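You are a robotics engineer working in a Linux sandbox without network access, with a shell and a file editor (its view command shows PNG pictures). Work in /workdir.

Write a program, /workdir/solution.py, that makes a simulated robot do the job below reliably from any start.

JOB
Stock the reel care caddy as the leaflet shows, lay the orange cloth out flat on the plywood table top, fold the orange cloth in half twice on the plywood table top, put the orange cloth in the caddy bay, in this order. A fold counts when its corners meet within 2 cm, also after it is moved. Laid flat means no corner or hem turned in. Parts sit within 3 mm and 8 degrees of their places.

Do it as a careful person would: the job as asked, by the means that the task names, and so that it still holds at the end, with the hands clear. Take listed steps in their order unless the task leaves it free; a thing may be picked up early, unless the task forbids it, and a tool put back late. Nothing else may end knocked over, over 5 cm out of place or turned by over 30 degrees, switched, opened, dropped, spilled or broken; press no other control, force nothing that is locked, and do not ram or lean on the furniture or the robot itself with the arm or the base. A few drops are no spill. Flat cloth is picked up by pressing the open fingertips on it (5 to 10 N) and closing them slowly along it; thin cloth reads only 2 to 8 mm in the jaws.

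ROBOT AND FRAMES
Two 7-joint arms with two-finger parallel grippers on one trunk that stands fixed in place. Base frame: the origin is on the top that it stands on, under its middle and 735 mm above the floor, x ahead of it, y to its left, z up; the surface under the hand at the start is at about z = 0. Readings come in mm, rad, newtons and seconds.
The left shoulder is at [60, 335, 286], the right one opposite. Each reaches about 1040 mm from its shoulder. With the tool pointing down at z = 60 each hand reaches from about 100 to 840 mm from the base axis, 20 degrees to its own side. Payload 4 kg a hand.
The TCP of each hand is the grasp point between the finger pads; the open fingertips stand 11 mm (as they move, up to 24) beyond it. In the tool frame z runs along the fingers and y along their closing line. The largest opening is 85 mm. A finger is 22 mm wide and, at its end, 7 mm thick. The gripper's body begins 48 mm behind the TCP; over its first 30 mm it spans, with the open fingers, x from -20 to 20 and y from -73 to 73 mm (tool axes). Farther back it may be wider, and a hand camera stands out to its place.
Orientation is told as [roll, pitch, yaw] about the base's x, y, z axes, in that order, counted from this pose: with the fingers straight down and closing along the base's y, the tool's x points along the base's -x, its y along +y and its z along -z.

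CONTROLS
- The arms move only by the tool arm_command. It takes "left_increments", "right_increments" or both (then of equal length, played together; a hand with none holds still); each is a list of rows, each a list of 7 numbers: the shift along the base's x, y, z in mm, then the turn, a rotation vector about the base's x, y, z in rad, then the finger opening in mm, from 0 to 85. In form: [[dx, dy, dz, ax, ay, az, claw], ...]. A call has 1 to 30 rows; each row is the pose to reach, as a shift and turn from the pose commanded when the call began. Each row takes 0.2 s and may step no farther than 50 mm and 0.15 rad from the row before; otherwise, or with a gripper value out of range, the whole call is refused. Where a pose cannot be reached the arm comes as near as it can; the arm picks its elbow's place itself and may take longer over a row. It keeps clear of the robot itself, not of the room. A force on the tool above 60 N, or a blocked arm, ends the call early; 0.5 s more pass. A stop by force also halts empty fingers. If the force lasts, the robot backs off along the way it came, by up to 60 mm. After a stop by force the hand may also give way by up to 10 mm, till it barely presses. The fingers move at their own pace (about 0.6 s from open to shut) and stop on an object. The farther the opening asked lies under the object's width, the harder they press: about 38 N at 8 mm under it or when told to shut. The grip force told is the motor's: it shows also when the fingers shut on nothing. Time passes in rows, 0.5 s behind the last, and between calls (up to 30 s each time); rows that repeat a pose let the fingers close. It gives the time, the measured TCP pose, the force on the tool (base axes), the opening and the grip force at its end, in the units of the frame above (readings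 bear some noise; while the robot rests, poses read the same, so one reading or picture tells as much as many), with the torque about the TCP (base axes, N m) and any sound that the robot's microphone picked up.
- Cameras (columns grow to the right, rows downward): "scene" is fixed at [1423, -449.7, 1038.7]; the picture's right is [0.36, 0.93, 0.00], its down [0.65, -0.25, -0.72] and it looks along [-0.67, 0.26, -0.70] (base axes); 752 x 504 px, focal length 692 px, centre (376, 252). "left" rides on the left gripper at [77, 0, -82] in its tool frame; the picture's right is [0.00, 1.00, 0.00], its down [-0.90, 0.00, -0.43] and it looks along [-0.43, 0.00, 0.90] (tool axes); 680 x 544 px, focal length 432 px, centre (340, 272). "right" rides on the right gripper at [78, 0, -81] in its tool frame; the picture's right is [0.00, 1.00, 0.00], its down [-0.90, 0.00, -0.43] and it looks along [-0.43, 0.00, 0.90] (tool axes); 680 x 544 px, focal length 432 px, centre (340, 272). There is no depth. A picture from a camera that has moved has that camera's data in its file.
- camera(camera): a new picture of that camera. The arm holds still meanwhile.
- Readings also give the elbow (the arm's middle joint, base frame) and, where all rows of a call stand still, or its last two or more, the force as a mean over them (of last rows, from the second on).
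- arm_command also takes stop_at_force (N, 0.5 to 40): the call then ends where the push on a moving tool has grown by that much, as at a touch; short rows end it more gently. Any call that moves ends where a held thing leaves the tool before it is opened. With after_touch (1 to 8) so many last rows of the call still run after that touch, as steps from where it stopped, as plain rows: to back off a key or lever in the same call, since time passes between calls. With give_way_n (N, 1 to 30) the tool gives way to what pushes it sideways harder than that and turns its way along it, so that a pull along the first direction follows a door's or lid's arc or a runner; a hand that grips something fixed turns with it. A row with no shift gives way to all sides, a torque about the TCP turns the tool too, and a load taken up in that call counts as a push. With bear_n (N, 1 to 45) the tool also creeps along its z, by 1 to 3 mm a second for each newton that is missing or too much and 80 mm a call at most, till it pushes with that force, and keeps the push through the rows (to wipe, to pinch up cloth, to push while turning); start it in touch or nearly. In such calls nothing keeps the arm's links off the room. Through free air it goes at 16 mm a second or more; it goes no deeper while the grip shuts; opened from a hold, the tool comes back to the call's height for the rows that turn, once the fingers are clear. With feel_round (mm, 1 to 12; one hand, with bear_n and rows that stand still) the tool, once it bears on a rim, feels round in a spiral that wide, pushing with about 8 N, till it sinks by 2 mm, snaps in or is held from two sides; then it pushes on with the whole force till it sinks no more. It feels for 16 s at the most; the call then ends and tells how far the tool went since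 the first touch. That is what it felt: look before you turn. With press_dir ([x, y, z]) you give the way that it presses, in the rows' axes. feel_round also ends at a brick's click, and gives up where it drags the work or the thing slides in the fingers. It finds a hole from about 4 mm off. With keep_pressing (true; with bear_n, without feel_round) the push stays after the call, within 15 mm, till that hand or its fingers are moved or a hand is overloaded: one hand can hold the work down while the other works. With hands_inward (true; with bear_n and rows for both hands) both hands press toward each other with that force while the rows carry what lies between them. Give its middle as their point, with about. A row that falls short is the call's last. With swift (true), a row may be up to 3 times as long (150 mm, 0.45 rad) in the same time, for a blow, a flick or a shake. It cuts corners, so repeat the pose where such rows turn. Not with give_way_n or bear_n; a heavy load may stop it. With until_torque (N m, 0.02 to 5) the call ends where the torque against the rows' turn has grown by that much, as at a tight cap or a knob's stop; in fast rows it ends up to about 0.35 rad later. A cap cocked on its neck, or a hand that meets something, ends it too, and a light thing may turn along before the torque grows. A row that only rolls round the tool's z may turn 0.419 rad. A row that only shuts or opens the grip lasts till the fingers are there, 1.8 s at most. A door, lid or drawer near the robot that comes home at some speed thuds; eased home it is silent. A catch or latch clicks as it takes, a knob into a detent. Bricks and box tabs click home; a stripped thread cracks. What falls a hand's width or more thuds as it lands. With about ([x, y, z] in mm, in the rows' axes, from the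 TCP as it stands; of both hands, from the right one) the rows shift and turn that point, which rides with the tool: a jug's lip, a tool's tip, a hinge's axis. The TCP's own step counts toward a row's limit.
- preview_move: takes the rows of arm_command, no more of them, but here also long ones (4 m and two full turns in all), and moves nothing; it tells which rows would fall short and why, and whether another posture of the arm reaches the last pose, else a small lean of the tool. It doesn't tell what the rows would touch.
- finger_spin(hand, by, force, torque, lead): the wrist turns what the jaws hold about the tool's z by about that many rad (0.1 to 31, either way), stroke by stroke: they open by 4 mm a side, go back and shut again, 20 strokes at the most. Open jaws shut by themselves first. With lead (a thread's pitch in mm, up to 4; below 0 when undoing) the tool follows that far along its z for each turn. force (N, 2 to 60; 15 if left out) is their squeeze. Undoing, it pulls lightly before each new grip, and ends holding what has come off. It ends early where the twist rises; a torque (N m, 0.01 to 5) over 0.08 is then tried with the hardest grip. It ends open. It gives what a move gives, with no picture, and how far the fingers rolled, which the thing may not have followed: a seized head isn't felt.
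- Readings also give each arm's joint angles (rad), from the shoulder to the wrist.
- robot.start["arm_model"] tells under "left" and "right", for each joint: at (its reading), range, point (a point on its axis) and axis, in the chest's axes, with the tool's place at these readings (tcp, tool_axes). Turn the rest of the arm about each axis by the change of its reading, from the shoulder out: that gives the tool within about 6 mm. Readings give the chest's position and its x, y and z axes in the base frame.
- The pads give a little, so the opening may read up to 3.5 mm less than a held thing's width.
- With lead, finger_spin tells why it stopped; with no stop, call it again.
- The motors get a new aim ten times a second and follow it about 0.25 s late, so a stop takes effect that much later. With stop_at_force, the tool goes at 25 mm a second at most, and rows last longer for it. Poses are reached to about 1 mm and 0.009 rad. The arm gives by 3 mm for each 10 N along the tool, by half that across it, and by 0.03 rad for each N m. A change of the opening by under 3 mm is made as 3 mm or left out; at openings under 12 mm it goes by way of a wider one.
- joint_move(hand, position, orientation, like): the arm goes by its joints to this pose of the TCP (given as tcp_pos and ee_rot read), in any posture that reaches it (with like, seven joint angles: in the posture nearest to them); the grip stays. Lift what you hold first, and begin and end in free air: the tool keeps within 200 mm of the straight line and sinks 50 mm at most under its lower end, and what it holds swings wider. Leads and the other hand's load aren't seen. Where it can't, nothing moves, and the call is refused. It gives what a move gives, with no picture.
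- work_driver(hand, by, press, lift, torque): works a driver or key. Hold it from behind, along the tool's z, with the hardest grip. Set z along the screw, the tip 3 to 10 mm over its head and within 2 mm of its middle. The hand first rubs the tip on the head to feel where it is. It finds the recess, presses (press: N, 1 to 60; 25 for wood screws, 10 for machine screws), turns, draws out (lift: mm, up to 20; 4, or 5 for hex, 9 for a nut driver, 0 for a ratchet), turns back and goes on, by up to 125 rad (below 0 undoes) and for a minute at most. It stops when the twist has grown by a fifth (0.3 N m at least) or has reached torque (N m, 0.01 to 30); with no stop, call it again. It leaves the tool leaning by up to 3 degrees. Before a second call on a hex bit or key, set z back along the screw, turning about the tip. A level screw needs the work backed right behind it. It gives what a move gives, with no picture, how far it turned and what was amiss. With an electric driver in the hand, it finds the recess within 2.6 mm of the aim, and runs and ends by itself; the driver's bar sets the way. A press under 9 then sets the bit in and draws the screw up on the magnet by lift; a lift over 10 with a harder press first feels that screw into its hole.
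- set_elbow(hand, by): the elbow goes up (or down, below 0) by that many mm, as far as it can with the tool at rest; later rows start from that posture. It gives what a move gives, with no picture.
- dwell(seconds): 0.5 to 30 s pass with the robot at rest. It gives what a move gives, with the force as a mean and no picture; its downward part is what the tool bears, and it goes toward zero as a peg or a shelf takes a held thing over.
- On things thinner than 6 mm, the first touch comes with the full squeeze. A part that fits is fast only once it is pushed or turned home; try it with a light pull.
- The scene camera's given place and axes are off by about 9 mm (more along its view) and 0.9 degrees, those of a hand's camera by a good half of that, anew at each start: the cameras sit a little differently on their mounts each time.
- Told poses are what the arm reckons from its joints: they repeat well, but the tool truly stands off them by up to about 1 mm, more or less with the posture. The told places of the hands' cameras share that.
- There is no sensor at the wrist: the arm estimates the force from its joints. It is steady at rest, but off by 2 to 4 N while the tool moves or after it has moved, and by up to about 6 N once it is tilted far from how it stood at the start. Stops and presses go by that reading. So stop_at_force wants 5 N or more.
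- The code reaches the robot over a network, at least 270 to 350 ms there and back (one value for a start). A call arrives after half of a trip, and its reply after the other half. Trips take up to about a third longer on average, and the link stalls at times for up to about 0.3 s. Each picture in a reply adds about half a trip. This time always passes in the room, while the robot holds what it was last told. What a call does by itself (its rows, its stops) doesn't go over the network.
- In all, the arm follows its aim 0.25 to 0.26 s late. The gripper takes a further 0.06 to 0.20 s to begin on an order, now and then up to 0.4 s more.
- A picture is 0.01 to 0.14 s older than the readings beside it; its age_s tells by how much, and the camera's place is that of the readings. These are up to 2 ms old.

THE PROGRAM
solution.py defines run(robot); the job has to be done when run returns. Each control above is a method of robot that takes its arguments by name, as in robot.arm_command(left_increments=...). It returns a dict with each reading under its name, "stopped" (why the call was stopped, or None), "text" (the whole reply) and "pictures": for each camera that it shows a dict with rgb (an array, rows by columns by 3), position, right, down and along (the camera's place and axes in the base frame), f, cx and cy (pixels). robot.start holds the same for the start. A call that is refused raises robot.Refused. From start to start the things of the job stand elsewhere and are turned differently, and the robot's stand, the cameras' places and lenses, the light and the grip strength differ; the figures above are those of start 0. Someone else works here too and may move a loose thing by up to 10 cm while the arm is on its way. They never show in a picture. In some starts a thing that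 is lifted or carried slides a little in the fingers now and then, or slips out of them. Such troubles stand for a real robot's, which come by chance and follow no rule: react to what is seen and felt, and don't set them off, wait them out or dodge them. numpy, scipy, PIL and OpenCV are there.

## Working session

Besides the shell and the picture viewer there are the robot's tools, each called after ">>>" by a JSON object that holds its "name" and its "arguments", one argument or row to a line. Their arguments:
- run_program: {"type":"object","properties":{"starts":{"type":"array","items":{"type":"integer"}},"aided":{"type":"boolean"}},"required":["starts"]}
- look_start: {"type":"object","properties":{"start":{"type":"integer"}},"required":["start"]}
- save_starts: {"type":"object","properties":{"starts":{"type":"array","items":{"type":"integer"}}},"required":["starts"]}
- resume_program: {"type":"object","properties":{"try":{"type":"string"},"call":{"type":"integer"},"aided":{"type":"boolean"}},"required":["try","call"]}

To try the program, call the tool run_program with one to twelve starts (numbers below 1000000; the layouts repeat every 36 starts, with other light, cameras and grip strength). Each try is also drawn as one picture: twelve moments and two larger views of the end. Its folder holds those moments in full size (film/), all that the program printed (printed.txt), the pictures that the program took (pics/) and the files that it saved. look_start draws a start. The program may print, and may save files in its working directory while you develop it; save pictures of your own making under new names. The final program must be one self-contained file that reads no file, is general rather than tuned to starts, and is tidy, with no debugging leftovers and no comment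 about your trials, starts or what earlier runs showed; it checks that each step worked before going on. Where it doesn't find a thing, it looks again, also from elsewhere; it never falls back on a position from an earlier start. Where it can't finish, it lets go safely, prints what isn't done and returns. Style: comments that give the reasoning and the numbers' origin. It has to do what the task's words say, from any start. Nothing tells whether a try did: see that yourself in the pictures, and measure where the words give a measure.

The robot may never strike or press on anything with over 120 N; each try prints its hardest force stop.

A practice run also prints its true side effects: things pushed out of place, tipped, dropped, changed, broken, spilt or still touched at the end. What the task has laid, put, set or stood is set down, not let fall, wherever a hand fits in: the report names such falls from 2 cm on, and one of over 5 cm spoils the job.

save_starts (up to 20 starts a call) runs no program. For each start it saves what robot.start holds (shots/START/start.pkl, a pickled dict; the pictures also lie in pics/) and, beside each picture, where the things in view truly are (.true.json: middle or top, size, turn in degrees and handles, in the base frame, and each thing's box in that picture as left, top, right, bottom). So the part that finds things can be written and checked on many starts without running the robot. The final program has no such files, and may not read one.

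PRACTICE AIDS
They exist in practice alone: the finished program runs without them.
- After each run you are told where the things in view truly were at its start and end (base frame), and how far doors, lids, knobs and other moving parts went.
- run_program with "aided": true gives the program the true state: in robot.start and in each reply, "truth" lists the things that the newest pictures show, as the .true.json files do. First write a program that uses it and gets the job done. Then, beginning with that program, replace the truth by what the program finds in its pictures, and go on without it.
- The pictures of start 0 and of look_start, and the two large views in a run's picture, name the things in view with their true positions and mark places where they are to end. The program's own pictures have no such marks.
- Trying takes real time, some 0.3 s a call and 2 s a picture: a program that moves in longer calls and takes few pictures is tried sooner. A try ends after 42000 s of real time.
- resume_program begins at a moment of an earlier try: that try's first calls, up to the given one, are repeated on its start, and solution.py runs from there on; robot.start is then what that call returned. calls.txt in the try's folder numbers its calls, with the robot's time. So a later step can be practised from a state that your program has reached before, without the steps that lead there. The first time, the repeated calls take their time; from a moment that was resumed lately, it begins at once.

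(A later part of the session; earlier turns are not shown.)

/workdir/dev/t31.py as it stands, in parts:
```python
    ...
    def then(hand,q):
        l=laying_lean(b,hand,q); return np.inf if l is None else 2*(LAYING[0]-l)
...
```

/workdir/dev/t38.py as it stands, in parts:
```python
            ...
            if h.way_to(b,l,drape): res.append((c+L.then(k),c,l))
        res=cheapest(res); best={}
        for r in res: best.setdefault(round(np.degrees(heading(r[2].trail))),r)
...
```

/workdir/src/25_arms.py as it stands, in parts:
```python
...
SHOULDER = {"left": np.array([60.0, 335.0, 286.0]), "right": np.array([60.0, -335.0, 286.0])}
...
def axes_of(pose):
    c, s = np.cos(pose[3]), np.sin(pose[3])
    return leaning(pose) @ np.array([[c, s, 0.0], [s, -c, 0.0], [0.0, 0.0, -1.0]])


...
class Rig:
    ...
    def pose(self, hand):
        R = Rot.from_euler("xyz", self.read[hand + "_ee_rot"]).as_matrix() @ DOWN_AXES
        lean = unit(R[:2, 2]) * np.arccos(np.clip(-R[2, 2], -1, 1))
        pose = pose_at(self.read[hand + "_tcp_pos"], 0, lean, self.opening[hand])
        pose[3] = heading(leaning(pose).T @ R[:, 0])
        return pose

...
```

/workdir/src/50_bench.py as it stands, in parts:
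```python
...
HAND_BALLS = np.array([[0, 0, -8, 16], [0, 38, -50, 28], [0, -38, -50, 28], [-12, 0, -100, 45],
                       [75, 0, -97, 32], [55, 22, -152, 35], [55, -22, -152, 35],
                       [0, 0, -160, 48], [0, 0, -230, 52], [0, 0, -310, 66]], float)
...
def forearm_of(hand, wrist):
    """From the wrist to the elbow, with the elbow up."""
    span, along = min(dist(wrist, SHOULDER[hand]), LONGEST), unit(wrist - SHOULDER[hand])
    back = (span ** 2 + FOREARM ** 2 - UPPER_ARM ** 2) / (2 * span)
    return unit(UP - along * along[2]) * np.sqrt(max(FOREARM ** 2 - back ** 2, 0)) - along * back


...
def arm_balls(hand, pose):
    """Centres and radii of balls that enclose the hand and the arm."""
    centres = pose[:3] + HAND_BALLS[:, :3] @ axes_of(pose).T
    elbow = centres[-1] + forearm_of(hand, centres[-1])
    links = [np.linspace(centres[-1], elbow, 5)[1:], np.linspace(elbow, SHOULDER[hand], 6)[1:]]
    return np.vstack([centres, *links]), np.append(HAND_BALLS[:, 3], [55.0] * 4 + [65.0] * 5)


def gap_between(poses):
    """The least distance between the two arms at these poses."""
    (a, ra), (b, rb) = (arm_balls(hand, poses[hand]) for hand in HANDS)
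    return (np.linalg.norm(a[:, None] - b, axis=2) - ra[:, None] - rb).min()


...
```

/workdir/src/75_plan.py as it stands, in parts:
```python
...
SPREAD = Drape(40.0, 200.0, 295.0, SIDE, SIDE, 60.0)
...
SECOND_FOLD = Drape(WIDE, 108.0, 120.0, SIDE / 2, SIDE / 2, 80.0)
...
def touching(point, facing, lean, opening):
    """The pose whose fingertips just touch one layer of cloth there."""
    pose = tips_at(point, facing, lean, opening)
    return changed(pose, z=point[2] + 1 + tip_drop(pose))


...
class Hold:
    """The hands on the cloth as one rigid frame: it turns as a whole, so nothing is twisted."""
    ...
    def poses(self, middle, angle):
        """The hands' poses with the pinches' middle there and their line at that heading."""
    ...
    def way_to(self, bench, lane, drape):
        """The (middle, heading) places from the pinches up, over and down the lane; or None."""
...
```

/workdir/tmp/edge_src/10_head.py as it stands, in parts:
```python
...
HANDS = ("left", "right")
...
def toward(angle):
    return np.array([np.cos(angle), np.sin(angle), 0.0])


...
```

View /workdir/tmp/v.jpg

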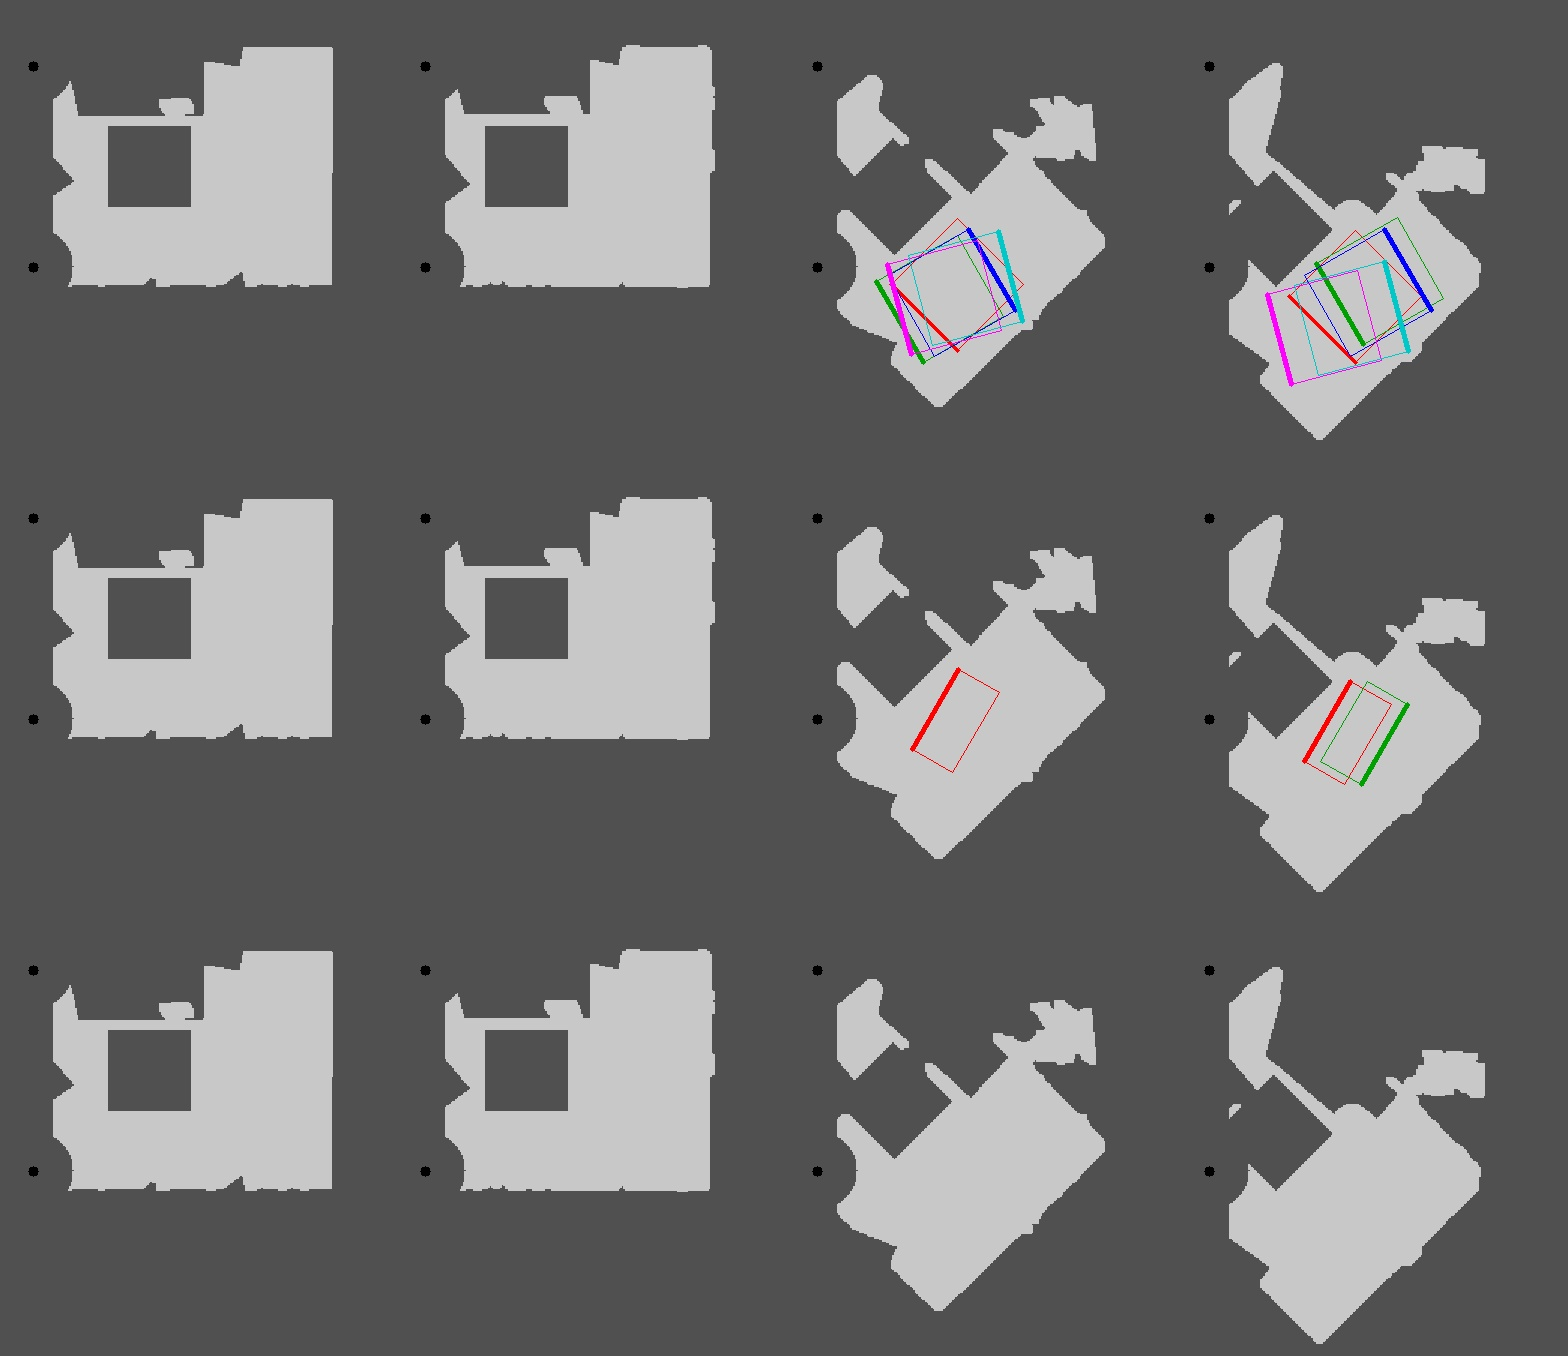

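```bash
cd /workdir && python3 - <<'E'
def sub(f,a,b,count=1):
    s=open(f).read(); assert a in s,(f,a); open(f,'w').write(s.replace(a,b,count))
sub('src/50_bench.py','''    """Centres and radii of balls that enclose the hand and the arm."""
    centres = pose[:3] + HAND_BALLS[:, :3] @ axes_of(pose).T
    elbow = centres[-1] + forearm_of(hand, centres[-1])
    links = [np.linspace(centres[-1], elbow, 5)[1:], np.linspace(elbow, SHOULDER[hand], 6)[1:]]
    return np.vstack([centres, *links]), np.append(HAND_BALLS[:, 3], [55.0] * 4 + [65.0] * 5)
''','''    """Centres and radii of balls that enclose the hand and the forearm, out to the elbow."""
    centres = pose[:3] + HAND_BALLS[:, :3] @ axes_of(pose).T
    forearm = centres[-1] + np.outer([0.25, 0.5, 0.75, 1], forearm_of(hand, centres[-1]))
    return np.vstack([centres, forearm]), np.append(HAND_BALLS[:, 3], [55.0] * 4)
''')
sub('src/50_bench.py','''    (a, ra), (b, rb) = (arm_balls(hand, poses[hand]) for hand in HANDS)
''','''    def whole_arm(hand):
        centres, radii = arm_balls(hand, poses[hand])
        upper = centres[-1] + np.outer([0.2, 0.4, 0.6, 0.8, 1], SHOULDER[hand] - centres[-1])
        return np.vstack([centres, upper]), np.append(radii, [65.0] * 5)

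    (a, ra), (b, rb) = map(whole_arm, HANDS)
''')
s=open('dev/t38.py').read()
i=s.index("            h=Hold("); j=s.index("        res=cheapest")
s=s[:i]+'''            for f1,f2 in itertools.product((0,np.pi),repeat=2):
                h=Hold({hand:touching(l.middle+toward(l.heading)*e*drape.span,l.heading+(np.pi/2 if drape==SPREAD else 0)+f,toward(l.heading)*(-e*0.7*(drape==SECOND_FOLD)),40) for hand,e,f in zip(HANDS,(-.5,.5),(f1,f2))})
                if h.way_to(b,l,drape): res.append((c+L.then(k),c,l)); break
'''+s[j:]
open('dev/t38.py','w').write(s)
E
python3 dev/t38.py 0 24 1 31
```

```text
0 295.0 153 0.6s 0:7.2(5.3)@770,-29 60:8.6(5.9)@800,-128 -120:9.9(7.1)@800,-131 165:12.1(9.3)@794,-113 15:12.6(6.6)@805,-73 -165:16.9(10.9)@834,-46
0 138.0 240 0.9s 0:3.5(1.7)@730,-50 -15:4.1(2.3)@728,-105 165:5.7(3.9)@751,-114 150:7.0(5.2)@737,-139 15:8.4(2.4)@748,-74 -180:9.0(3.0)@769,-30 -30:9.2(3.2)@782,119 30:9.2(3.2)@782,-119 -165:10.1(4.1)@791,-45
0 120.0 240 0.9s 0:1.9(1.8)@712,10 15:2.1(2.0)@591,-259 -15:2.2(2.1)@731,39 30:2.3(2.2)@746,-68 -30:2.3(2.2)@746,68 45:2.6(2.3)@700,-199 -165:2.6(2.5)@608,-260 -45:2.8(2.5)@760,79 -135:2.9(2.6)@719,-180
24 295.0 159 0.7s 0:3.8(3.3)@750,-50 60:5.0(4.1)@740,-148 -15:5.7(4.5)@745,-106 -120:6.2(5.3)@740,-131 15:8.4(5.2)@765,-53 165:8.5(7.0)@754,-133 -180:9.1(5.9)@770,-50 150:10.2(8.6)@768,-120 -165:13.4(7.4)@774,-46
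24 138.0 240 0.9s 0:2.3(1.2)@670,-90 -15:2.6(1.4)@688,-45 -30:3.3(2.2)@682,-140 15:3.3(1.5)@708,-54 -180:3.5(1.7)@709,-30 165:3.7(2.5)@711,-114 30:8.2(2.2)@742,-119 -165:8.5(2.5)@751,-45 45:8.7(2.7)@752,-147
24 120.0 240 1.4s 0:1.2(1.2)@672,30 15:1.4(1.3)@691,-39 -15:1.4(1.3)@691,19 -45:1.6(1.5)@700,59 -30:1.6(1.5)@706,48 30:1.7(1.5)@706,-88 45:1.7(1.4)@700,-79 -135:1.8(1.5)@659,-200
1 295.0 98 0.4s 45:2.3(2.2)@528,-391 30:2.4(2.3)@471,-440 -150:2.6(2.5)@508,-420 15:3.4(3.2)@485,-433 -165:5.0(4.8)@554,-406
1 138.0 240 0.7s -15:2.7(1.9)@548,-345 -30:2.8(2.1)@542,-320 -45:3.4(2.6)@492,-312 165:4.1(3.3)@631,-314 -60:4.3(3.5)@600,-262 -135:7.5(1.5)@567,-352 45:7.5(1.5)@572,-347 -120:7.6(1.6)@599,-342 15:7.6(1.6)@588,-354
1 120.0 240 1.2s -135:1.3(1.1)@539,-280 45:1.3(1.1)@520,-299 30:1.4(1.2)@546,-288 15:1.4(1.2)@571,-279 60:1.5(1.4)@551,-293 -150:1.6(1.3)@573,-271 0:1.7(1.5)@552,-310 -15:1.8(1.7)@551,-300 -45:1.8(1.8)@520,-280
31 295.0 142 0.6s 45:3.6(3.4)@548,-431 30:4.1(3.6)@631,-380 -150:4.5(4.1)@588,-420 -105:5.2(4.3)@633,-365 15:5.6(5.2)@445,-533 75:7.0(6.1)@626,-374 -165:7.3(6.5)@534,-506
31 138.0 240 0.8s -30:3.6(2.8)@522,-380 -15:3.6(2.5)@568,-365 -45:4.4(3.7)@512,-372 150:5.6(4.9)@577,-379 165:5.8(4.1)@611,-374 -120:8.0(2.0)@639,-342 -135:8.1(2.1)@607,-372 30:8.4(2.4)@602,-399 45:8.4(2.4)@572,-407
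31 120.0 240 0.8s -135:2.1(1.5)@559,-320 45:2.7(1.8)@520,-359 30:2.7(1.8)@566,-328 -150:2.8(1.9)@573,-331 0:2.8(2.3)@592,-290 15:2.9(2.1)@591,-319 -15:3.0(2.5)@571,-280 60:3.3(2.0)@551,-333 -30:8.6(2.6)@566,-311
```

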